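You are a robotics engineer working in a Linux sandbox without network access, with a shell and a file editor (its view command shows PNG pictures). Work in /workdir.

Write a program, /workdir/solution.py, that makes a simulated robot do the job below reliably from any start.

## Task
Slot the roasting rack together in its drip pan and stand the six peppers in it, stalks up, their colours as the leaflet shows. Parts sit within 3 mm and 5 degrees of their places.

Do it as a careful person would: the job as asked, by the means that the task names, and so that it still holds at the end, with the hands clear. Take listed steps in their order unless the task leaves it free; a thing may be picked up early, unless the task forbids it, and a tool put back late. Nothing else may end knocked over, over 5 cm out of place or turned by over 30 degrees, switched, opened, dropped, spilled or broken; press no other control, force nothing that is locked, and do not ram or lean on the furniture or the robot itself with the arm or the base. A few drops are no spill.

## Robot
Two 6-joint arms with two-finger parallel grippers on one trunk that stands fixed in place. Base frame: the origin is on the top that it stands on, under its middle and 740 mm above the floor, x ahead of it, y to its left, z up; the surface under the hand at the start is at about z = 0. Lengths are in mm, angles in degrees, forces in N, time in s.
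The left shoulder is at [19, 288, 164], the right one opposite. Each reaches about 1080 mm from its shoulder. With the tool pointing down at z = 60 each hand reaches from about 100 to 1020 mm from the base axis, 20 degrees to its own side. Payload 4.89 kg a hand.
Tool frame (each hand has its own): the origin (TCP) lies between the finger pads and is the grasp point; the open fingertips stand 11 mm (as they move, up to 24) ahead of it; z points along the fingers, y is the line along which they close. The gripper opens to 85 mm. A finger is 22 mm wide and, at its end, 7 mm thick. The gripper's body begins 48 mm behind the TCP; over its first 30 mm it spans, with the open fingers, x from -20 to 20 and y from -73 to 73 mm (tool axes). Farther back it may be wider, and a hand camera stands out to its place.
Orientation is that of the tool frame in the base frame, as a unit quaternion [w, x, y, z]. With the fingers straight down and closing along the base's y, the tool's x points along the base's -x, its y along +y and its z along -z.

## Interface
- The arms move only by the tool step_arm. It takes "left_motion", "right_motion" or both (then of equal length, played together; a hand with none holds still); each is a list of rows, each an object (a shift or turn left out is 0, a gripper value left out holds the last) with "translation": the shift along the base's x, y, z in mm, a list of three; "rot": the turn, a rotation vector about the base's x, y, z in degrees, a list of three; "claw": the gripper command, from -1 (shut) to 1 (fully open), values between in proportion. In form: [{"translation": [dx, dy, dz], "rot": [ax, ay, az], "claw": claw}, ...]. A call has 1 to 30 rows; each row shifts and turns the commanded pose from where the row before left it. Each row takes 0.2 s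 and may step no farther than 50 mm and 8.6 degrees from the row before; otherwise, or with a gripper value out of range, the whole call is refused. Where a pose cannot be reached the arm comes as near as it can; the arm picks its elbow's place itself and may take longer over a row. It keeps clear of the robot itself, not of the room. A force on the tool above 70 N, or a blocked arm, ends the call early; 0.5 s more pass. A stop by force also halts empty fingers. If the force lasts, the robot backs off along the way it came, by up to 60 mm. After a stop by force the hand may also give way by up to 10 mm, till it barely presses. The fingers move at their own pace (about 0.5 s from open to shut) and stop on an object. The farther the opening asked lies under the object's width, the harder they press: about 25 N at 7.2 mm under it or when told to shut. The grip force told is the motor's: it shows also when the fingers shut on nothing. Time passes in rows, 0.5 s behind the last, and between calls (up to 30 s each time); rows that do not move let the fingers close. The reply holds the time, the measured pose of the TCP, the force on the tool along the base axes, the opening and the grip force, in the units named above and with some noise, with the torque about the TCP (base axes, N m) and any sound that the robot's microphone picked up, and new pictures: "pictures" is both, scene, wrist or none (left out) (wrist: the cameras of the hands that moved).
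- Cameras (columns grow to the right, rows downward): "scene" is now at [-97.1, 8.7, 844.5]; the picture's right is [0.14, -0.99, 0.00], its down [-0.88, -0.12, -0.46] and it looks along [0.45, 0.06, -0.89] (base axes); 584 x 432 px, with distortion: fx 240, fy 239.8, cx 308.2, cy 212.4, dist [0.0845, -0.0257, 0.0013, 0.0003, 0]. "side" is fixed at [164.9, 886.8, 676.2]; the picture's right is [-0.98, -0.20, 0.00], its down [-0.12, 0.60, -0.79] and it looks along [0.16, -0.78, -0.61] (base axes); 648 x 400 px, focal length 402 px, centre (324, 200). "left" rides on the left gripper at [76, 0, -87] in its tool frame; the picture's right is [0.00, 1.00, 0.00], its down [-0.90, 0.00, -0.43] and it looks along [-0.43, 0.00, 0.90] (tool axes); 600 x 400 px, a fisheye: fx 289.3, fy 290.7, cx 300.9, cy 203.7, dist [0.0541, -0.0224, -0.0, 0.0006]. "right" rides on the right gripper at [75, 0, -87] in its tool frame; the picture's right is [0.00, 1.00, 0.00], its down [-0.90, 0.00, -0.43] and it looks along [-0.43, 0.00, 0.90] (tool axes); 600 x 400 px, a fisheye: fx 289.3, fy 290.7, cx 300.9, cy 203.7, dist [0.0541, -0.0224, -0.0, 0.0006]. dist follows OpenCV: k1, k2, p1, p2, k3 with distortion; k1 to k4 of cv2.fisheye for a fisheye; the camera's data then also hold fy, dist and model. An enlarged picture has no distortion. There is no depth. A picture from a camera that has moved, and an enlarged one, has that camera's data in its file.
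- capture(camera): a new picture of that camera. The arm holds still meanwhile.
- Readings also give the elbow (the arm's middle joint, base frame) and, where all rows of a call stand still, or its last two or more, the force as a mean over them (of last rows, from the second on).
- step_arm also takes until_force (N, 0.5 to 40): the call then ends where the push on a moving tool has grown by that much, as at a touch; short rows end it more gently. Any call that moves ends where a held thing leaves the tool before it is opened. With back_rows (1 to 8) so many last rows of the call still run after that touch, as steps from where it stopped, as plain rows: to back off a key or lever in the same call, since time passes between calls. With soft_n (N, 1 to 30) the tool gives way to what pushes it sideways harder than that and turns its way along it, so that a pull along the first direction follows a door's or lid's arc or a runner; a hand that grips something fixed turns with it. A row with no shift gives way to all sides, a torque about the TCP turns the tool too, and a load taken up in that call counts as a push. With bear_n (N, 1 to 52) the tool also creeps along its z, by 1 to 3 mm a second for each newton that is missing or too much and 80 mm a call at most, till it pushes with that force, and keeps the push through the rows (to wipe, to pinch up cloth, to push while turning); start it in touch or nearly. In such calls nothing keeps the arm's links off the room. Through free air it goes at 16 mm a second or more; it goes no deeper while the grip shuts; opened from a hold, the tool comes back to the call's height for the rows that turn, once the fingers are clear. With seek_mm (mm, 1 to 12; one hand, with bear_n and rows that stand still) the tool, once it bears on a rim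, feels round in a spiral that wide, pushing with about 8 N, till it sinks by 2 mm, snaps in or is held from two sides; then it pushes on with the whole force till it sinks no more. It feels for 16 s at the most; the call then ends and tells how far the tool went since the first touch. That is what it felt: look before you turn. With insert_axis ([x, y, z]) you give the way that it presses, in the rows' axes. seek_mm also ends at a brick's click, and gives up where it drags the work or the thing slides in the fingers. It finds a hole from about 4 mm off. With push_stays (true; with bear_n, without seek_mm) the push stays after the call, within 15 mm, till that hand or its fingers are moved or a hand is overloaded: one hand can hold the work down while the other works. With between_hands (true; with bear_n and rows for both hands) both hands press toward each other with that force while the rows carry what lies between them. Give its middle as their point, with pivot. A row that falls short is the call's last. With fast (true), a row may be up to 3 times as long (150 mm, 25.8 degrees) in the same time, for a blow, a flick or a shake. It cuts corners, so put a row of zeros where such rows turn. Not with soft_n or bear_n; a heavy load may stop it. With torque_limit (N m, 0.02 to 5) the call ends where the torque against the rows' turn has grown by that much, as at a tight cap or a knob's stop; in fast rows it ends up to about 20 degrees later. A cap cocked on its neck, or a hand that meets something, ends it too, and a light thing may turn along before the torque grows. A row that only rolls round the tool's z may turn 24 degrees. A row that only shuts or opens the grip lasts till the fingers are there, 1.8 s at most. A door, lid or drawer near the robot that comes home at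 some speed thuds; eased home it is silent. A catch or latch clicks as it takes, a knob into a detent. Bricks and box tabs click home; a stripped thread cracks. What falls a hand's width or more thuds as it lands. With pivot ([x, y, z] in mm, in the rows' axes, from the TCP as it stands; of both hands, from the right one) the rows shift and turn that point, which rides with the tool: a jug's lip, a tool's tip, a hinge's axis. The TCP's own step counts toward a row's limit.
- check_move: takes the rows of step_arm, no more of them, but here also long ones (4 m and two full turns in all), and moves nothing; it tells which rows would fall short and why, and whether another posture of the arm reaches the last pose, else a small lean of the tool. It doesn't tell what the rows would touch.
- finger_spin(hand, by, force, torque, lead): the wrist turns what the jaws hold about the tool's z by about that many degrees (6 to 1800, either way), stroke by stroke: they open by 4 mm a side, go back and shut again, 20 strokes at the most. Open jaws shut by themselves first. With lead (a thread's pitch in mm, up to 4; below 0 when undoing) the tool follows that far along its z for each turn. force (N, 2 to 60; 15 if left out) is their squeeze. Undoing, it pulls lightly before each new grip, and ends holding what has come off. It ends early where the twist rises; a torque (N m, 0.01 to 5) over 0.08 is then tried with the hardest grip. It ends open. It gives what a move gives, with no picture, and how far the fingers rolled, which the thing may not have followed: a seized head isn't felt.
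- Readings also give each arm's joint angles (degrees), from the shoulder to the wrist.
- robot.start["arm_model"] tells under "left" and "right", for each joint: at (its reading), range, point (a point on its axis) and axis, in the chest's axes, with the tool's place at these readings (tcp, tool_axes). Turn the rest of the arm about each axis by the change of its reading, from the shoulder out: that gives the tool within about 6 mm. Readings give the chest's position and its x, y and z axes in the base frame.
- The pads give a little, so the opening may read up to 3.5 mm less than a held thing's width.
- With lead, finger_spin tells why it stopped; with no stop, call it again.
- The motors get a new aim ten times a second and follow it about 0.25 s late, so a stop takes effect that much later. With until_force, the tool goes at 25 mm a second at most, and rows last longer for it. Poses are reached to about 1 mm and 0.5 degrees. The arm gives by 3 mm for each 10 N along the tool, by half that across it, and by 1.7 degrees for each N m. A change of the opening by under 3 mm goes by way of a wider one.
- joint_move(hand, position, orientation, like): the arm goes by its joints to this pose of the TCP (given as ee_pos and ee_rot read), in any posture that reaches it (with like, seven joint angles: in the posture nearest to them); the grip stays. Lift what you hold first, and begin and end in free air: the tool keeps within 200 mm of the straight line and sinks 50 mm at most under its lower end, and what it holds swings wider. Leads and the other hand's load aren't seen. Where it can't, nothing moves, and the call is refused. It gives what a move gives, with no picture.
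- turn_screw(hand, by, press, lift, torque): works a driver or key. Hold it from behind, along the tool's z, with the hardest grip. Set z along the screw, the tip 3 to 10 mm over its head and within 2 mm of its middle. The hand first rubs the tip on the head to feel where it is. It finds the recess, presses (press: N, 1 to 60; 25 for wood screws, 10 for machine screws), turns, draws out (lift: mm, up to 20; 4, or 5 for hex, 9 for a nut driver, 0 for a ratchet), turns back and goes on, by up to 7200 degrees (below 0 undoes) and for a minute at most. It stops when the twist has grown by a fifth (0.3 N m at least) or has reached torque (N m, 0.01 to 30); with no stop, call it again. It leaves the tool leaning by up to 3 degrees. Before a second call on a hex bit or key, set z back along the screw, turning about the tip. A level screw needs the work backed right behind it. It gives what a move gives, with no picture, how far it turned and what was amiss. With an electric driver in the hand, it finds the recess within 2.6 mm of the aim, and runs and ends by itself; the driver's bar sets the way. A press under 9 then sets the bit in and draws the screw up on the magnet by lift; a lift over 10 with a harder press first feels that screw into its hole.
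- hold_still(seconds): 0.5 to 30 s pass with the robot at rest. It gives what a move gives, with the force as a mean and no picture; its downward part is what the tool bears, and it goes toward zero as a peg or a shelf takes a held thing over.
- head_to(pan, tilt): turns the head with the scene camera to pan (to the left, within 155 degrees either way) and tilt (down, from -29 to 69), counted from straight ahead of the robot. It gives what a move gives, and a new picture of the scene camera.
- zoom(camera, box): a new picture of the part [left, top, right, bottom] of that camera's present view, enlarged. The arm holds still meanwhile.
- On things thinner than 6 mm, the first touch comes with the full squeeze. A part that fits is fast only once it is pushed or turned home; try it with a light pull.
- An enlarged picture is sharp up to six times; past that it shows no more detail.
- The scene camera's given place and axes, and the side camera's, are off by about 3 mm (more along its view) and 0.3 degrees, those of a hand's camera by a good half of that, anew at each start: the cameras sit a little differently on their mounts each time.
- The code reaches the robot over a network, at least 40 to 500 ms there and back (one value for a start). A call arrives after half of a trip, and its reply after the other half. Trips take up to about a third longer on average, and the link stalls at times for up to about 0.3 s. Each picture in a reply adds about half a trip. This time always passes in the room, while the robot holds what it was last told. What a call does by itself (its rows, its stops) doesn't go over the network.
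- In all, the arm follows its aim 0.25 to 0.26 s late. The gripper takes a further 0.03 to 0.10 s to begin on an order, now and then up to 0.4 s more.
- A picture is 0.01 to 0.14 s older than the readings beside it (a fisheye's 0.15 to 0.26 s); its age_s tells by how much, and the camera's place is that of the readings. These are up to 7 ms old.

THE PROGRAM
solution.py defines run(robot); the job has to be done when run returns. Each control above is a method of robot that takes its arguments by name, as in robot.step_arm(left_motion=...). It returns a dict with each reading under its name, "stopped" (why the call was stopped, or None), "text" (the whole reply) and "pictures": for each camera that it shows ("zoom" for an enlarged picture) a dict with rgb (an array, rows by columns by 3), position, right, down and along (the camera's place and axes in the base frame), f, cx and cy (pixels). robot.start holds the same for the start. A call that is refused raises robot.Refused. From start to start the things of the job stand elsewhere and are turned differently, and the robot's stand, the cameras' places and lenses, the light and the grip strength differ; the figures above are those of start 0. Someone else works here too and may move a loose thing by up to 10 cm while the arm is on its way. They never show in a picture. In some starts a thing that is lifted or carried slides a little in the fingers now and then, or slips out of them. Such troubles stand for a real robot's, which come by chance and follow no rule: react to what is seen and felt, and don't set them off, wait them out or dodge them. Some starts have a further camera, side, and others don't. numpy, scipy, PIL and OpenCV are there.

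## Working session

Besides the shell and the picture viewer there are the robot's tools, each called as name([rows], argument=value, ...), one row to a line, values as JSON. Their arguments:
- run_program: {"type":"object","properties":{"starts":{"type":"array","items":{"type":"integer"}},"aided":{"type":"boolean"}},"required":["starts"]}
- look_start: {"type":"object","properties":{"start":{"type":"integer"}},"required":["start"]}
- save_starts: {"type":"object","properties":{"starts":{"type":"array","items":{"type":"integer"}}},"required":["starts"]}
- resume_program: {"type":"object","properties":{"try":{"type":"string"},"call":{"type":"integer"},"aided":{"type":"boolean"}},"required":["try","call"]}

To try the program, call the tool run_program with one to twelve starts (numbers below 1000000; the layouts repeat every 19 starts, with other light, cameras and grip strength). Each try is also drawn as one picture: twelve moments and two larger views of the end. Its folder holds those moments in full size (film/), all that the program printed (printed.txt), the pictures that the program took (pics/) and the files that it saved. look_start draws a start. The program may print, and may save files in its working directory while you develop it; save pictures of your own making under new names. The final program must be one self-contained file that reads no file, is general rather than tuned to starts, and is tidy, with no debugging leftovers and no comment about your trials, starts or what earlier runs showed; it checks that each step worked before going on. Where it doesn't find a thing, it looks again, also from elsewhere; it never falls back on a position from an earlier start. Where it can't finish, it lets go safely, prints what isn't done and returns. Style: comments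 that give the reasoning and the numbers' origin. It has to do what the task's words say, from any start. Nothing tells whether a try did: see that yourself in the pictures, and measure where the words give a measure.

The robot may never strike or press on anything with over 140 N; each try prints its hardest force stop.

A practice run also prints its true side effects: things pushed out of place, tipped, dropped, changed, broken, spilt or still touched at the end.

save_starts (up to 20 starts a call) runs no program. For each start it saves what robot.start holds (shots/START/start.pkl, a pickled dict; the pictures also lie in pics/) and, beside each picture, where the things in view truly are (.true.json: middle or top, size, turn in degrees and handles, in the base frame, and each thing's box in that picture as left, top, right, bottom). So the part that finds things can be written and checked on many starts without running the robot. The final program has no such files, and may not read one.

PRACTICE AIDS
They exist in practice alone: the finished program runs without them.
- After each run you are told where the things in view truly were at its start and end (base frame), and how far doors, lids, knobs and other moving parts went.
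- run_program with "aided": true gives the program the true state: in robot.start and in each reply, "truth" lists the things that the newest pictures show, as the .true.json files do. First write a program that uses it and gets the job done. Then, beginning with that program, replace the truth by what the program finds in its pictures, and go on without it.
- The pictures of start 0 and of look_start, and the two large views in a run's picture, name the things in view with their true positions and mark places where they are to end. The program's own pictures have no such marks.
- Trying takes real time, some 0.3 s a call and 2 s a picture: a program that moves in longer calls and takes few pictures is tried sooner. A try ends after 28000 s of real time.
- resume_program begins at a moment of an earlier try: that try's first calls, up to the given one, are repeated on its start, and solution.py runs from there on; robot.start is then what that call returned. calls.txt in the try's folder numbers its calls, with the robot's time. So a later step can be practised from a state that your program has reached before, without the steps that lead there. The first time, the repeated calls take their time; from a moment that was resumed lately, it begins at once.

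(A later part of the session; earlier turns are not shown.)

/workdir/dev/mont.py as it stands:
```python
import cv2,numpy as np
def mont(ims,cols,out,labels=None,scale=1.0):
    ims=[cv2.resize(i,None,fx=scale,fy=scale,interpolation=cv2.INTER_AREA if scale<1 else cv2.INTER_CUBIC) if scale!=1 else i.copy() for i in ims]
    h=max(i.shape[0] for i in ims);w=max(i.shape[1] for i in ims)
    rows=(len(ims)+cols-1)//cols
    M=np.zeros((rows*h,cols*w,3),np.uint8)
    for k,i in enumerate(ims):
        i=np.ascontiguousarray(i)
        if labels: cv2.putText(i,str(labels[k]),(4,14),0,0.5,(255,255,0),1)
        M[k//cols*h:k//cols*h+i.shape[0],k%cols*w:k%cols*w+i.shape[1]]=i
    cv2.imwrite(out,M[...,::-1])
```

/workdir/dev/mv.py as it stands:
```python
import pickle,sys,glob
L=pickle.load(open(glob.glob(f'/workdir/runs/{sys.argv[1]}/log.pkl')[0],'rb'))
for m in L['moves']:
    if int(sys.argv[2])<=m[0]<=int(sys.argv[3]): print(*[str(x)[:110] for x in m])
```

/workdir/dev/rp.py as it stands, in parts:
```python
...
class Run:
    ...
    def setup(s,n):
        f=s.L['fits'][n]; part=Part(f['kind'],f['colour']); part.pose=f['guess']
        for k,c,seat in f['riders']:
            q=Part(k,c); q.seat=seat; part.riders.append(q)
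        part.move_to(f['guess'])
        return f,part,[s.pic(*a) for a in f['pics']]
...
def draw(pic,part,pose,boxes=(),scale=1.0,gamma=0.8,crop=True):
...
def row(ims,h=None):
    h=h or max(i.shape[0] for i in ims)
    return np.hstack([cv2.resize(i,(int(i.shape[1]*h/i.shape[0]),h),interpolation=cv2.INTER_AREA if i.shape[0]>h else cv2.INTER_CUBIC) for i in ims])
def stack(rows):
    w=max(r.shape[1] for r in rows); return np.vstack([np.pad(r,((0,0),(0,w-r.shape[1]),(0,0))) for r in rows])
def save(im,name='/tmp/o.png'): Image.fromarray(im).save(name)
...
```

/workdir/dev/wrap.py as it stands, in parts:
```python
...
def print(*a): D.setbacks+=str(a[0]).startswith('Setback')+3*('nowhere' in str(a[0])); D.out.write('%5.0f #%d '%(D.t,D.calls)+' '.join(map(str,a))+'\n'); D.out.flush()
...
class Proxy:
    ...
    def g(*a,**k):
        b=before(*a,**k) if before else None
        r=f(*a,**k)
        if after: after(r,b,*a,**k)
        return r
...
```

```bash
cd /workdir; for s in 3 4 5 6; do echo == $s; grep -n "Setback\|FINAL\|CRASH\|cpu [0-9]*$\|Error\|NO VIEW\|SOUND\|STOP\|rack is\|Not in\|last look" runs/018_start$s/log.txt | grep -v " take " | cut -c1-330; done; echo; awk '/take yellow/{f=1} f' runs/018_start3/log.txt | cut -c1-170
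```

```text
== 3
128:  786 #352 Setback: the left hand was stopped: it fell short.
132:  807 #361 Setback: the green pepper has slid too far to be seated from here.
136:  835 #369 Setback: the green pepper has slid too far to be seated from here.
138:  860 #375 Setback: the left hand was stopped: it fell short.
139:  862 #377 Setback: the right hand was stopped: it fell short.
140:  864 #379 Setback: the right hand was stopped: it fell short.
141:  867 #381 Setback: the right hand was stopped: it fell short.
142:  869 #383 Setback: the right hand was stopped: it fell short.
143:  871 #385 Setback: the right hand was stopped: it fell short.
144:  873 #387 Setback: the right hand was stopped: it fell short.
145:  876 #389 Setback: the right hand was stopped: it fell short.
146:  878 #391 Setback: the right hand was stopped: it fell short.
147:  880 #393 Setback: the right hand was stopped: it fell short.
150:  883 #395 Setback: the left hand was stopped: it fell short.
151:  886 #397 Setback: the right hand was stopped: it fell short.
152:  886 #397 CRASH Traceback (most recent call last):
179:    if D.calls>D.limit or D.setbacks>14: D.limit=1e9; D.setbacks=-1e9; raise KeyError('abort')
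181:KeyError: 'abort'
183:  886 #397 cpu 143
== 4
112:  731 #321 Setback: the left hand was stopped: it fell short.
114:  737 #325 Setback: the left hand was stopped: it fell short.
117:  759 #334 Setback: the green pepper has slid too far to be seated from here.
179: 1217 #499 The rack is built and the peppers stand in it.
180: 1217 #500 FINAL end[-95  -1  46]/0 rail[ 0 54 49]/0 end[95  0 46]/0 rail[  0 -55  49]/0 hole[ 0  0 79]/0 red [-56 -33  67]/1 yell[  0 -32  67]/1 gree[-57  31  67]/2 gree[ 56 -32  67]/3 yell[ 0 31 67]/0 red [56 33 67]/2
181: 1217 #500 cpu 225
== 5
143:  804 #404 Setback: the pictures do not show how the green pepper lies in the hand.
219: 1294 #602 The rack is built and the peppers stand in it.
220: 1294 #603 FINAL end[95  0 46]/0 rail[ 0 53 49]/0 end[-95  -1  46]/0 rail[  0 -55  49]/0 hole[ 0 -1 79]/0 red [-57 -33  67]/3 yell[ -1 -33  67]/1 gree[-56  31  67]/3 gree[ 55 -33  67]/1 yell[ 0 31 67]/2 red [56 31 67]/1
221: 1294 #603 cpu 245
== 6
71:  428 #204    STOP stopped in row 13 (left hand): the held thing left the tool; the commanded pose is now the measured one [332.0, 268.8, 117.6] [0.1, 0.2, -0.4]
72:  428 #204 Setback: the plate has slipped out of the left hand.
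174: 1031 #476 The rack is built and the peppers stand in it.
175: 1031 #477 FINAL end[95 -1 46]/0 rail[  0 -53  49]/0 end[-95   1  46]/0 rail[ 0 54 49]/0 hole[ 0  1 79]/0 red [55 33 67]/4 yell[ 0 33 67]/0 gree[-56  33  67]/0 gree[ 55 -31  67]/1 yell[  0 -31  67]/2 red [-57 -30  67]/3
176: 1031 #477 cpu 182

  608 #278  take yellow pepper left cost 0 at [ 397.6 -226.0   22.0] tip [-4.2  0.0 59.8] dir [-7.1  0.0 -7.1]  cpu 95
  614 #282      fit186 take yellow pepper s0.59 n258 moved[ 2.7 -0.2  1.7] err[ 2.4 -0.1 -0.3] yaw-1.1 lean83.0/84
  623 #286      creep False [-0.1  0.7 -0.6] [-0.0  0.1  0.0]
  624 #287    gripped w=31.5
  627 #288  insert left yellow pepper
  644 #295      fit189(1) measure yellow pepper s0.61 n114 moved[1.1 0.2 0.5] 0.3deg err[ 1.3 -0.1 -0.7] yaw0.0 lean0.4/0
  653 #300      creep False [-1.0  0.4  0.9] [-0.3  0.2 -0.0]
  658 #301    lower True height 5.5 w=31.5
  665 #307      fit190 follow_pan pan s0.66 n1220 moved[-1.6  0.5  0.0] err[-0.3 -0.3 -0.5] yaw0.3 lean0.0/0
  665 #307      fit192 sits yellow pepper s0.74 n120 moved[-0.1  0.1 -1.0] err[-0.7  0.9 -1.0] yaw0.0 lean1.1/2
  665 #307  ==> accept yellow pepper True
  674 #308  take yellow pepper left cost 0 at [ 282.4 -120.2   22.1] tip [-4.2  0.0 59.8] dir [-7.1  0.0 -7.1]  cpu 104
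  685 #313      fit193 take yellow pepper s0.72 n262 moved[-2.2  0.1  1.4] err[-1.8 -0.1 -0.5] yaw-0.0 lean81.8/84
  693 #317      creep False [-0.3  1.2 -0.6] [-0.2 -0.3  0.1]
  695 #318    gripped w=31.7
  697 #319  insert left yellow pepper
  713 #325      fit196(1) measure yellow pepper s0.57 n140 moved[-0.1 -0.7  0.9] 2.1deg err[ 0.5  0.2 -1.1] yaw0.0 lean2.4/3
  722 #330      creep False [0.4 0.3 1.1] [0.1 0.1 0.0]
  727 #331    lower True height 6.3 w=31.7
  734 #337      fit199 sits yellow pepper s0.74 n123 moved[ 0.0 -0.2 -0.5] err[ 0.0  0.4 -0.5] yaw0.0 lean0.7/0
  734 #337  ==> accept yellow pepper True
  748 #338  take green pepper right cost 0 at [ 398.5 -119.8   22.0] tip [-4.2  0.0 59.8] dir [-7.1  0.0 -7.1]  cpu 116
  756 #342      fit200 take green pepper s0.63 n246 moved[ 2.7 -0.8  1.3] !!err[ 3.2 -0.6 -0.6] yaw0.0 lean83.5/84
  764 #346      creep False [-0.2  0.3  0.4] [ 0.0  0.2 -0.2]
  766 #347    gripped w=31.5
  768 #348  insert right green pepper
  786 #352 Setback: the left hand was stopped: it fell short.
  789 #354  insert right green pepper
  807 #361      fit201 follow_pan pan s0.64 n1107 moved[ 0.9 -0.5  0.0] err[ 0.7 -0.8 -0.5] yaw0.2 lean0.0/0
  807 #361      fit206(15) measure green pepper s0.46 n191 moved[ 3.7 -5.1  6.4] 25.5deg !!err[ 3.8 -4.6  3.9] yaw0.0 lean25.5/2
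  807 #361 Setback: the green pepper has slid too far to be seated from here.
  816 #362  insert right green pepper
  835 #369      fit218 follow_pan pan s0.67 n1157 moved[ 0.9 -0.8  0.0] err[ 0.6 -1.1 -0.5] yaw0.2 lean0.0/0
  835 #369      fit222(15) measure green pepper s0.49 n128 moved[-1.7  6.8 -2.4] 23.9deg err[ 0.9  0.2 -1.6] yaw0.0 lean23.8/25
  835 #369 Setback: the green pepper has slid too far to be seated from here.
  845 #371  insert right green pepper
  860 #375 Setback: the left hand was stopped: it fell short.
  862 #377 Setback: the right hand was stopped: it fell short.
  864 #379 Setback: the right hand was stopped: it fell short.
  867 #381 Setback: the right hand was stopped: it fell short.
  869 #383 Setback: the right hand was stopped: it fell short.
  871 #385 Setback: the right hand was stopped: it fell short.
  873 #387 Setback: the right hand was stopped: it fell short.
  876 #389 Setback: the right hand was stopped: it fell short.
  878 #391 Setback: the right hand was stopped: it fell short.
  880 #393 Setback: the right hand was stopped: it fell short.
  880 #393  put_down right green pepper
  880 #393  lay_down right green pepper
  883 #395 Setback: the left hand was stopped: it fell short.
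  886 #397 Setback: the right hand was stopped: it fell short.
  886 #397 CRASH Traceback (most recent call last):
  File "solution.py", line 2110, in run
    _run(P)
    ~~~~^^^
  File "solution.py", line 2002, in run
    job.build()
    ~~~~~~~~~^^
  File "solution.py", line 1992, in build
    self.persist(lambda: self.put_down(self.holder()), lambda: not self.holder(), 3)
    ~~~~~~~~~~~~^^^^^^^^^^^^^^^^^^^^^^^^^^^^^^^^^^^^^^^^^^^^^^^^^^^^^^^^^^^^^^^^^^^^
  File "solution.py", line 1949, in persist
    self.recover()
    ~~~~~~~~~~~~^^
  File "solution.py", line 1939, in recover
    hand.rise(self.shop.boxes(hand.part))
    ~~~~~~~~~^^^^^^^^^^^^^^^^^^^^^^^^^^^^
  File "solution.py", line 519, in rise
    if not goals or self.feel(goals[0], 15.0, 5.0):
                    ~~~~~~~~~^^^^^^^^^^^^^^^^^^^^^
  File "solution.py", line 2046, in g
    r=f(*a,**k)
  File "solution.py", line 485, in feel
    return self.play(line(self.aim, goal, step, step), until_force=force)
           ~~~~~~~~~^^^^^^^^^^^^^^^^^^^^^^^^^^^^^^^^^^^^^^^^^^^^^^^^^^^^^
  File "solution.py", line 450, in play
    reply = self.robot.step_arm(**{self.side + "_motion": rows}, **options)
  File "solution.py", line 2031, in f
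    if D.calls>D.limit or D.setbacks>14: D.limit=1e9; D.setbacks=-1e9; raise KeyError('abort')
                                                                       ^^^^^^^^^^^^^^^^^^^^^^^
KeyError: 'abort'

  886 #397 cpu 143
```

View /workdir/runs/018_start4/film.png

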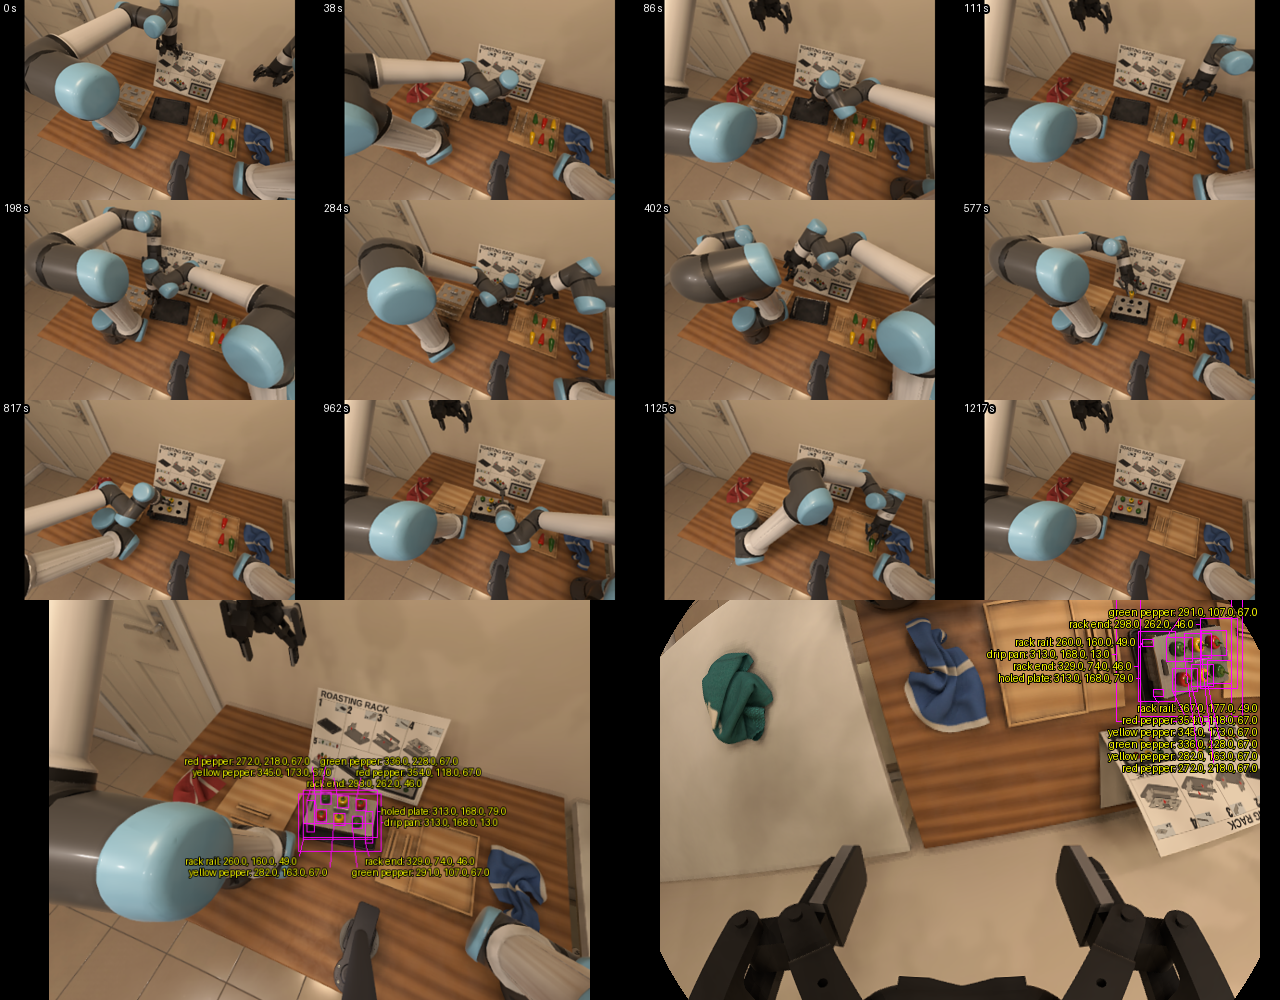

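```bash
cd /workdir && python3 dev/mv.py 018_start3 348 385; echo;  python3 dev/mv.py 018_start4 317 330; for s in 4 5 6; do echo == $s; awk '/take yellow/{f=1} f' runs/018_start$s/log.txt | grep "measure\|sits\|lower\|touch\|insert\|lay_down\|Setback" | cut -c1-150; done
```

```text
348 768.1 right 7 None [374.8, -123.1, 92.6] 31.5 [-0.8, -0.8, -0.1] None
349 777.1 right 30 None [357.9, 223.0, 165.7] 31.5 [-0.3, 0.4, -0.4] None
350 779.4 right 8 None [337.3, 232.9, 175.1] 31.5 [0.2, -0.5, 0.5] None
351 784.5 left 27 None [414.7, 171.2, 447.4] 85.1 [-0.2, 0.4, -0.8] None
353 787.6 right 5 15.0 [329.3, 248.7, 194.1] 31.5 [-0.3, 0.0, -0.3] None
354 789.4 right 5 15.0 [329.4, 249.0, 217.6] 31.5 [-0.3, -0.2, -0.3] None
355 795.5 left 21 None [361.7, 345.9, 510.5] 85.1 [-1.1, 0.6, 0.8] None
356 797.7 right 7 None [339.3, 234.3, 176.4] 31.5 [0.4, -0.1, -0.4] None
357 805.0 left 26 None [418.1, 162.4, 298.5] 85.1 [0.0, 0.2, -0.1] None
358 806.2 left 2 None [418.1, 162.4, 298.5] 85.1 [0.7, 0.2, -0.1] None
359 807.4 right 2 None [339.3, 234.3, 176.3] 31.5 [-1.0, -0.3, -0.4] None
362 815.5 right 5 15.0 [339.1, 234.0, 199.9] 31.5 [0.2, -0.3, 0.3] None
363 823.0 left 25 None [362.5, 347.0, 511.9] 85.1 [0.1, -0.5, 0.2] None
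364 827.2 right 17 None [341.7, 229.8, 174.8] 31.5 [0.8, -0.6, 0.1] None
365 832.9 left 16 None [428.5, 366.8, 218.4] 85.1 [0.1, 0.1, -0.2] None
366 834.1 left 2 None [428.5, 366.8, 218.4] 85.1 [0.4, 0.1, -0.6] None
367 835.2 right 2 None [341.7, 229.9, 174.7] 31.5 [-0.8, 0.0, -0.1] None
370 843.1 right 5 15.0 [341.6, 230.6, 199.0] 31.5 [-0.4, 0.5, -0.9] None
371 844.9 right 5 15.0 [341.0, 230.8, 224.6] 31.5 [-0.1, -0.6, -1.2] None
372 850.1 left 16 None [363.4, 346.1, 511.3] 85.1 [1.1, 0.0, 0.3] None
373 853.8 right 14 None [338.6, 232.7, 175.2] 31.5 [-0.8, 0.3, -0.6] None
374 858.7 left 26 None [427.2, 155.6, 431.8] 85.1 [-0.4, 0.8, -0.3] None
376 860.9 right 5 15.0 [338.7, 232.6, 175.1] 31.5 [0.2, 0.5, -0.3] None
378 863.2 right 5 15.0 [338.7, 232.6, 175.1] 31.5 [-0.5, 0.0, 0.2] None
380 865.4 right 5 15.0 [338.7, 232.6, 175.1] 31.5 [0.6, -0.1, -0.1] None
382 867.6 right 5 15.0 [338.7, 232.6, 175.1] 31.5 [0.7, -0.4, -0.5] None
384 869.9 right 5 15.0 [338.7, 232.6, 175.1] 31.5 [0.1, 0.8, 0.5] None

317 713.0 right 7 None [324.0, -125.9, 92.3] 31.4 [0.3, 1.1, -0.1] None
318 722.0 right 30 None [348.8, 227.3, 165.5] 31.4 [1.2, 0.3, -0.5] None
319 724.3 right 8 None [330.9, 236.8, 174.3] 31.4 [0.7, -0.2, -0.7] None
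320 729.4 left 27 None [402.2, 172.9, 451.9] 85.3 [-0.1, -0.5, -0.2] None
322 732.4 right 5 15.0 [321.7, 251.8, 191.6] 31.4 [0.3, 0.0, 0.4] None
323 734.2 right 5 15.0 [322.0, 253.1, 211.3] 31.4 [0.9, -0.2, -0.4] None
324 736.1 left 21 None [402.1, 173.1, 451.8] 85.3 [-0.6, -0.6, -0.6] None
326 739.3 left 6 15.0 [405.1, 176.1, 477.9] 85.3 [0.5, -1.5, 0.1] None
327 741.2 left 6 15.0 [406.2, 179.9, 502.1] 85.3 [-0.2, -0.1, -0.1] None
328 746.8 left 20 None [362.8, 346.5, 512.7] 85.3 [0.0, -1.6, -0.1] None
329 749.0 right 7 None [329.9, 237.0, 169.0] 31.4 [0.0, 0.8, -0.7] None
330 756.8 left 28 None [410.5, 165.4, 293.6] 85.3 [0.1, -0.6, 0.2] None
== 4
  563 #256  insert left yellow pepper
  585 #263      fit137(1) measure yellow pepper s0.59 n107 moved[0.3 0.1 0.9] 0.7deg err[-0.4  0.3 -1.4] yaw0.0 lean0.4/0
  599 #269    lower True height 8.1 w=31.8
  605 #275      fit140 sits yellow pepper s0.70 n122 moved[-0.1  0.1 -1.4] err[-0.2  0.0 -1.4] yaw0.0 lean1.2/1
  637 #287  insert left yellow pepper
  659 #294      fit144(1) measure yellow pepper s0.69 n158 moved[-1.3 -1.9 -0.3] 1.9deg err[ 0.4 -0.3 -0.9] yaw0.0 lean2.0/2
  673 #300    lower True height 7.9 w=31.5
  679 #306      fit147 sits yellow pepper s0.65 n88 moved[ 0.0 -0.1 -0.9] err[-0.3 -0.4 -0.9] yaw0.0 lean0.8/0
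  713 #317  insert right green pepper
  731 #321 Setback: the left hand was stopped: it fell short.
  734 #323  insert right green pepper
  737 #325 Setback: the left hand was stopped: it fell short.
  741 #327  insert right green pepper
  759 #334      fit154(15) measure green pepper s0.47 n193 moved[ 2.7 -3.3 11.2] 25.2deg !!err[ 3.5 -3.1  7.5] yaw0.0 lean25.6/2
  759 #334 Setback: the green pepper has slid too far to be seated from here.
  780 #337      touch f4 short 28.4 [-0.3, 0.6, 0.2]
  874 #370      fit187 sits green pepper s0.55 n164 moved[ 0.0 -0.2 -0.9] err[ 0.0 -0.1 -0.9] yaw0.0 lean2.0/3
  907 #382  insert right red pepper
  924 #388      fit192(15) measure red pepper s0.51 n114 moved[-0.3 -0.1 -0.1] 1.5deg err[-0.1 -0.8 -2.2] yaw0.0 lean1.3/2
  942 #394    lower True height 7.2 w=31.5
  949 #400      fit208 sits red pepper s0.80 n125 moved[-0.1 -0.0 -1.5] err[-0.3 -0.4 -1.5] yaw0.0 lean1.5/2
  984 #412  lay_down right red pepper
 1012 #420      fit210(1) measure red pepper s0.67 n133 moved[ 4.0 -1.0  3.3] 2.5deg err[ 0.3 -0.9 -0.5] yaw3.7 lean81.4/81
 1022 #424      touch f4 short 3.8 [0.3, 0.0, 0.5]
 1054 #438  insert left red pepper
 1076 #445      fit214(1) measure red pepper s0.72 n119 moved[0.8 1.2 0.5] 1.2deg err[ 0.3  0.7 -1.3] yaw0.0 lean1.1/1
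 1090 #451    lower True height 5.6 w=32.0
 1097 #457      fit217 sits red pepper s0.75 n132 moved[ 0.2 -0.2 -1.0] err[ 1.0 -0.2 -1.0] yaw0.0 lean0.9/2
 1128 #469  insert left green pepper
 1150 #476      fit221(15) measure green pepper s0.51 n126 moved[0.8 0.1 2.0] 2.3deg err[ 0.2  0.1 -1.4] yaw0.0 lean2.3/1
 1168 #482    lower True height 7.6 w=31.9
 1174 #488      fit238 sits green pepper s0.57 n113 moved[-0.2 -0.2 -1.1] err[-0.5  0.2 -1.1] yaw0.0 lean1.5/2
 1205 #498      fit241 sits end s0.64 n171 moved[ 0.0  0.1 -0.5] err[ 0.2 -0.4 -0.5] yaw0.2 lean0.3/0
 1205 #498      fit242 sits end s0.61 n157 moved[ 0.0  0.1 -0.8] err[-0.5  0.1 -0.8] yaw0.3 lean0.2/0
 1205 #498      fit243 sits rail s0.79 n66 moved[-0.1  0.2 -0.7] err[-0.5 -0.4 -0.7] yaw-0.0 lean0.4/0
 1205 #498      fit244 sits rail s0.76 n41 moved[ 0.7  0.3 -0.8] err[ 0.7 -0.5 -0.8] yaw0.4 lean0.8/0
 1205 #498      fit245 sits plate s0.77 n645 moved[-0.0 -0.1  0.4] err[ 0.3 -0.3  0.4] yaw0.2 lean0.0/0
 1205 #498      fit246 sits yellow pepper s0.75 n245 moved[-0.1 -0.6 -0.3] err[-0.2 -0.7 -0.3] yaw0.0 lean2.4/1
 1205 #498      fit247 sits yellow pepper s0.50 n224 moved[ 0.0 -0.1 -0.3] err[-0.3 -0.4 -0.3] yaw0.0 lean0.6/0
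 1205 #498      fit248 sits green pepper s0.60 n156 moved[-0.3  0.1  0.2] err[-0.3  0.2  0.2] yaw0.0 lean1.9/3
 1205 #498      fit249 sits red pepper s0.81 n229 moved[-0.2  0.1 -1.0] err[-0.4 -0.3 -1.0] yaw0.0 lean1.6/1
 1205 #498      fit250 sits red pepper s0.72 n159 moved[-0.1 -0.1 -0.6] err[ 0.7 -0.1 -0.6] yaw0.0 lean2.0/2
 1205 #498      fit251 sits green pepper s0.53 n208 moved[ 0.3  0.2 -0.7] err[-0.1  0.6 -0.7] yaw0.0 lean1.1/2
== 5
  626 #326  insert right yellow pepper
  647 #333      fit185(1) measure yellow pepper s0.61 n102 moved[-1.0  1.4  0.7] 1.8deg err[-0.2  0.6  0.3] yaw0.0 lean2.0/2
  660 #339    lower True height 8.3 w=31.1
  666 #345      fit188 sits yellow pepper s0.76 n120 moved[ 0.4 -0.1 -1.1] err[-0.4  0.3 -1.1] yaw0.0 lean0.9/2
  693 #356  insert left yellow pepper
  719 #365      fit192(1) measure yellow pepper s0.68 n160 moved[-0.6 -0.7 -0.3] 1.4deg err[ 0.5  0.7 -0.2] yaw0.0 lean1.5/2
  732 #371    lower True height 7.8 w=31.2
  738 #377      fit195 sits yellow pepper s0.54 n78 moved[ 0.3  0.2 -0.4] err[-0.5  0.1 -0.4] yaw0.0 lean3.2/3
  773 #389  insert right green pepper
  788 #395      fit202(15) measure green pepper s0.51 n195 moved[-5.7 -0.2  6.8] 25.0deg !!err[-5.9  0.1  4.9] yaw0.0 lean24.7/1
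  803 #401      touch f4 short 42.9 [0.0, -0.8, 0.1]
  804 #404      fit217(15) measure green pepper s0.38 n145 moved[-2.4 -1.1 -4.7] 8.6deg !!err[-10.4  -1.5  -2.8] yaw0.0 lean8.6/24
  804 #404 Setback: the pictures do not show how the green pepper lies in the hand.
  825 #409      touch f4 short 67.9 [-0.6, -0.2, 0.2]
  901 #441  insert left green pepper
  918 #448      fit250(1) measure green pepper s0.57 n133 moved[ 0.2  1.5 -0.4] 2.1deg err[-0.5  0.1  0.1] yaw0.0 lean2.6/3
  932 #454    lower True height 5.9 w=31.4
  937 #460      fit253 sits green pepper s0.69 n78 moved[ 0.1 -0.0 -1.1] err[-0.8  0.3 -1.1] yaw0.0 lean1.9/1
  964 #471  insert right red pepper
  979 #477      fit258(2) measure red pepper s0.57 n177 moved[0.3 1.8 2.7] 5.5deg !!err[0.1 2.6 0.5] yaw0.0 lean5.4/2
  993 #483    lower True height 8.1 w=31.5
  999 #489      fit261 sits red pepper s0.83 n174 moved[-0.5 -0.1 -1.2] err[-0.3  1.4 -1.2] yaw0.0 lean1.8/4
 1034 #501  lay_down right red pepper
 1061 #509      fit263(1) measure red pepper s0.66 n130 moved[2.8 0.7 4.0] 2.6deg err[-0.1  0.8 -0.3] yaw-0.7 lean81.4/82
 1070 #513      touch f4 short 4.0 [-0.5, -0.1, 1.2]
 1102 #527  insert left red pepper
 1122 #534      fit267(1) measure red pepper s0.72 n90 moved[0.9 1.2 0.7] 1.4deg err[ 0.1  1.0 -1.4] yaw0.0 lean1.4/1
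 1135 #540    lower True height 6.1 w=31.1
 1141 #546      fit270 sits red pepper s0.72 n126 moved[ 0.4  0.1 -1.2] err[-0.5  0.8 -1.2] yaw0.0 lean2.3/1
 1170 #557  insert left green pepper
 1196 #565      fit277(15) measure green pepper s0.50 n196 moved[-2.6  7.6  2.0] 24.5deg !!err[-3.5  8.4  0.4] yaw0.0 lean24.0/3
 1212 #571      touch f4 short 33.8 [-0.4, -0.4, -0.2]
 1213 #574      fit299(15) measure green pepper s0.46 n183 moved[ 0.9 -5.5  5.9] 31.1deg !!err[-1.6  2.4  2.5] yaw0.0 lean31.5/27
 1213 #574    lower False height 47.5 w=31.3
 1220 #578      fit308(15) measure green pepper s0.46 n178 moved[-0.0 -0.0 -0.2] 0.5deg !!err[-1.5  2.3  2.1] yaw0.0 lean30.9/27
 1239 #584    lower True height 8.1 w=31.3
 1246 #590      fit325 sits green pepper s0.60 n115 moved[-0.2 -0.0 -0.4] err[ 0.3  0.8 -0.4] yaw0.0 lean1.5/3
 1280 #601      fit328 sits end s0.66 n165 moved[-0.9 -0.0 -0.7] err[ 0.8  0.3 -0.7] yaw0.1 lean0.2/0
 1280 #601      fit329 sits end s0.60 n155 moved[-0.4  0.2 -0.7] err[ 0.0  0.8 -0.7] yaw0.2 lean0.1/0
 1280 #601      fit330 sits rail s0.73 n73 moved[-0.4  0.1 -0.4] err[ 0.1  0.3 -0.4] yaw0.1 lean0.1/0
 1280 #601      fit331 sits rail s0.70 n41 moved[-0.2 -0.1 -0.4] err[ 0.5  0.5 -0.4] yaw-0.1 lean0.8/0
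 1280 #601      fit332 sits plate s0.76 n627 moved[ 0.1 -0.0  0.4] err[0.7 0.4 0.4] yaw-0.0 lean0.1/0
 1280 #601      fit333 sits yellow pepper s0.69 n210 moved[-0.0  0.1 -0.8] err[ 0.5  1.2 -0.8] yaw0.0 lean1.6/1
 1280 #601      fit334 sits yellow pepper s0.49 n212 moved[ 0.1 -0.2  0.1] err[0.7 0.6 0.1] yaw0.0 lean0.3/2
 1280 #601      fit335 sits green pepper s0.56 n172 moved[-0.2 -0.0 -0.5] err[ 0.5  1.0 -0.5] yaw0.0 lean1.2/1
 1280 #601      fit336 sits red pepper s0.82 n216 moved[-0.4  0.1 -0.4] err[ 0.0  1.3 -0.4] yaw0.0 lean3.4/3
 1280 #601      fit337 sits red pepper s0.73 n152 moved[-0.1 -0.1 -0.3] err[ 0.6  0.6 -0.3] yaw0.0 lean0.6/1
 1280 #601      fit338 sits green pepper s0.52 n202 moved[ 0.3  0.2 -0.3] err[ 0.8  1.1 -0.3] yaw0.0 lean1.4/3
== 6
  564 #269  insert left yellow pepper
  585 #276      fit151(1) measure yellow pepper s0.64 n105 moved[-0.0  1.6  0.1] 1.9deg err[ 0.6  1.4 -1.3] yaw0.0 lean1.8/2
  598 #282    lower True height 5.2 w=31.3
  603 #288      fit154 sits yellow pepper s0.74 n127 moved[ 0.1  0.0 -1.2] err[ 0.4  1.0 -1.2] yaw0.0 lean0.5/0
  627 #299  insert right yellow pepper
  642 #305      fit158(1) measure yellow pepper s0.63 n147 moved[ 1.4 -0.4  1.9] 1.3deg err[ 0.3  0.9 -0.4] yaw0.0 lean1.1/1
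  655 #311    lower True height 4.3 w=31.7
  660 #317      fit161 sits yellow pepper s0.76 n85 moved[-0.2  0.0 -1.0] err[ 0.1  1.2 -1.0] yaw0.0 lean1.0/2
  687 #328  insert left green pepper
  704 #334      fit165(15) measure green pepper s0.48 n117 moved[ 0.1 -0.1  2.0] 2.9deg err[-0.2  1.0 -0.5] yaw0.0 lean2.8/2
  719 #340    lower True height 8.0 w=31.7
  725 #346      fit182 sits green pepper s0.62 n125 moved[-0.3 -0.1 -1.1] err[ 0.3  1.1 -1.1] yaw0.0 lean0.2/0
  756 #357  insert right red pepper
  774 #364      fit186(1) measure red pepper s0.61 n142 moved[ 0.7  1.1 -0.1] 0.9deg !!err[-1.0  2.3 -0.5] yaw0.0 lean0.8/2
  786 #370    lower True height 8.3 w=31.3
  792 #376      fit189 sits red pepper s0.68 n77 moved[ 0.1  0.1 -0.3] err[ 1.2  0.8 -0.3] yaw0.0 lean2.0/4
  820 #387  lay_down right red pepper
  847 #395      fit191(1) measure red pepper s0.71 n116 moved[1.7 0.6 4.0] 2.0deg err[ 0.6  0.9 -0.8] yaw5.8 lean80.9/81
  855 #399      touch f4 short 2.0 [0.5, 0.2, 0.7]
  885 #414  insert left red pepper
  900 #421      fit195(1) measure red pepper s0.68 n115 moved[0.2 0.5 0.8] 2.4deg err[-0.2  1.3 -0.4] yaw0.0 lean2.3/2
  913 #427    lower True height 5.7 w=31.4
  919 #433      fit198 sits red pepper s0.78 n119 moved[-0.5 -0.1 -0.4] err[-0.0  0.5 -0.4] yaw0.0 lean2.6/3
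  944 #444  insert left green pepper
  966 #452      fit204(15) measure green pepper s0.52 n170 moved[-0.4 -0.6  2.0] 0.4deg err[-0.7  1.5 -1.1] yaw0.0 lean0.6/1
  983 #458    lower True height 7.7 w=31.3
  988 #464      fit219 sits green pepper s0.63 n100 moved[-0.2  0.1 -1.1] err[ 0.8  1.0 -1.1] yaw0.0 lean1.6/1
 1018 #475      fit222 sits end s0.71 n162 moved[ 0.2 -0.7 -0.6] err[ 0.9  1.4 -0.6] yaw-0.5 lean0.3/0
 1018 #475      fit223 sits end s0.64 n173 moved[-0.1 -0.2 -0.1] err[-0.2  1.9 -0.1] yaw-0.3 lean0.6/0
 1018 #475      fit224 sits rail s0.80 n93 moved[-0.3 -0.4 -0.2] err[ 0.2  1.4 -0.2] yaw-0.3 lean0.1/0
 1018 #475      fit225 sits rail s0.79 n42 moved[ 0.0  0.0 -0.3] err[ 0.2  1.3 -0.3] yaw0.1 lean0.8/0
 1018 #475      fit226 sits plate s0.76 n634 moved[-0.2  0.2  0.5] err[0.1 1.2 0.5] yaw-0.4 lean0.1/0
 1018 #475      fit227 sits yellow pepper s0.69 n229 moved[-0.3 -0.3 -0.3] err[ 0.0  0.7 -0.3] yaw0.0 lean0.4/0
 1018 #475      fit228 sits yellow pepper s0.73 n224 moved[-0.1  0.0 -0.3] err[ 0.1  1.2 -0.3] yaw0.0 lean1.0/2
 1018 #475      fit229 sits green pepper s0.59 n147 moved[-0.1 -0.1 -0.3] err[ 0.5  1.2 -0.3] yaw0.0 lean0.5/0
 1018 #475      fit230 sits red pepper s0.68 n181 moved[-0.4  0.0 -0.8] err[ 0.6  0.6 -0.8] yaw0.0 lean2.8/4
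 1018 #475      fit231 sits red pepper s0.54 n211 moved[ 0.1  0.4 -0.7] err[ 0.6  0.9 -0.7] yaw0.0 lean2.8/3
 1018 #475      fit232 sits green pepper s0.65 n232 moved[-0.2  0.2 -0.6] err[ 0.8  1.1 -0.6] yaw0.0 lean1.1/1
```

```bash
cd /workdir && cat > /tmp/a.py <<'E'
exec(open('/workdir/dev/rp.py').read().split("if __name__")[0])
rows=[]
for r,ns in [('018_start3',[206,222]),('018_start4',[221,192]),('018_start5',[202,277]),('018_start6',[165,204])]:
    R=Run(r); ims=[]
    for n in ns:
        n0=max(k for k in range(n+1) if R.L['fits'][k]['kind']!='pepper')+1
        f,part,pics=R.setup(n0); print(r,n0,[round(g['support'],2) for g in R.L['fits'][n0:n0+15]],f['seen'])
        ims+=[draw(p,part,f['pose'],f['boxes'],3.0) for p in pics]
    rows.append(row(ims,380))
save(stack(rows))
E
python3 /tmp/a.py
```

```text
018_start3 203 [np.float64(0.42), np.float64(0.38), np.float64(0.27), np.float64(0.46), np.float64(0.35), np.float64(0.26), np.float64(0.17), np.float64(0.11), np.float64(0.17), np.float64(0.13), np.float64(0.33), np.float64(0.45), np.float64(0.11), np.float64(0.38), np.float64(0.07)] 137
018_start3 220 [np.float64(0.37), np.float64(0.32), np.float64(0.49), np.float64(0.13), np.float64(0.47), np.float64(0.27), np.float64(0.32), np.float64(0.14), np.float64(0.47), np.float64(0.1), np.float64(0.14), np.float64(0.1), np.float64(0.1), np.float64(0.17), np.float64(0.14)] 177
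018_start4 221 [np.float64(0.51), np.float64(0.2), np.float64(0.42), np.float64(0.43), np.float64(0.17), np.float64(0.14), np.float64(0.16), np.float64(0.18), np.float64(0.12), np.float64(0.15), np.float64(0.18), np.float64(0.29), np.float64(0.11), np.float64(0.18), np.float64(0.08)] 126
018_start4 191 [np.float64(0.48), np.float64(0.51), np.float64(0.5), np.float64(0.47), np.float64(0.26), np.float64(0.1), np.float64(0.5), np.float64(0.07), np.float64(0.14), np.float64(0.19), np.float64(0.48), np.float64(0.43), np.float64(0.15), np.float64(0.16), np.float64(0.13)] 116
018_start5 199 [np.float64(0.44), np.float64(0.22), np.float64(0.36), np.float64(0.51), np.float64(0.26), np.float64(0.08), np.float64(0.16), np.float64(0.21), np.float64(0.15), np.float64(0.2), np.float64(0.13), np.float64(0.4), np.float64(0.03), np.float64(0.13), np.float64(0.12)] 105
018_start5 274 [np.float64(0.44), np.float64(0.39), np.float64(0.47), np.float64(0.5), np.float64(0.17), np.float64(0.14), np.float64(0.19), np.float64(0.19), np.float64(0.21), np.float64(0.43), np.float64(0.13), np.float64(0.29), np.float64(0.12), np.float64(0.14), np.float64(0.06)] 101
018_start6 165 [np.float64(0.48), np.float64(0.39), np.float64(0.4), np.float64(0.47), np.float64(0.25), np.float64(0.05), np.float64(0.41), np.float64(0.03), np.float64(0.1), np.float64(0.14), np.float64(0.13), np.float64(0.45), np.float64(0.14), np.float64(0.1), np.float64(0.13)] 117
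018_start6 202 [np.float64(0.52), np.float64(0.52), np.float64(0.52), np.float64(0.36), np.float64(0.24), np.float64(0.19), np.float64(0.19), np.float64(0.2), np.float64(0.3), np.float64(0.09), np.float64(0.21), np.float64(0.18), np.float64(0.04), np.float64(0.13), np.float64(0.25)] 172
```

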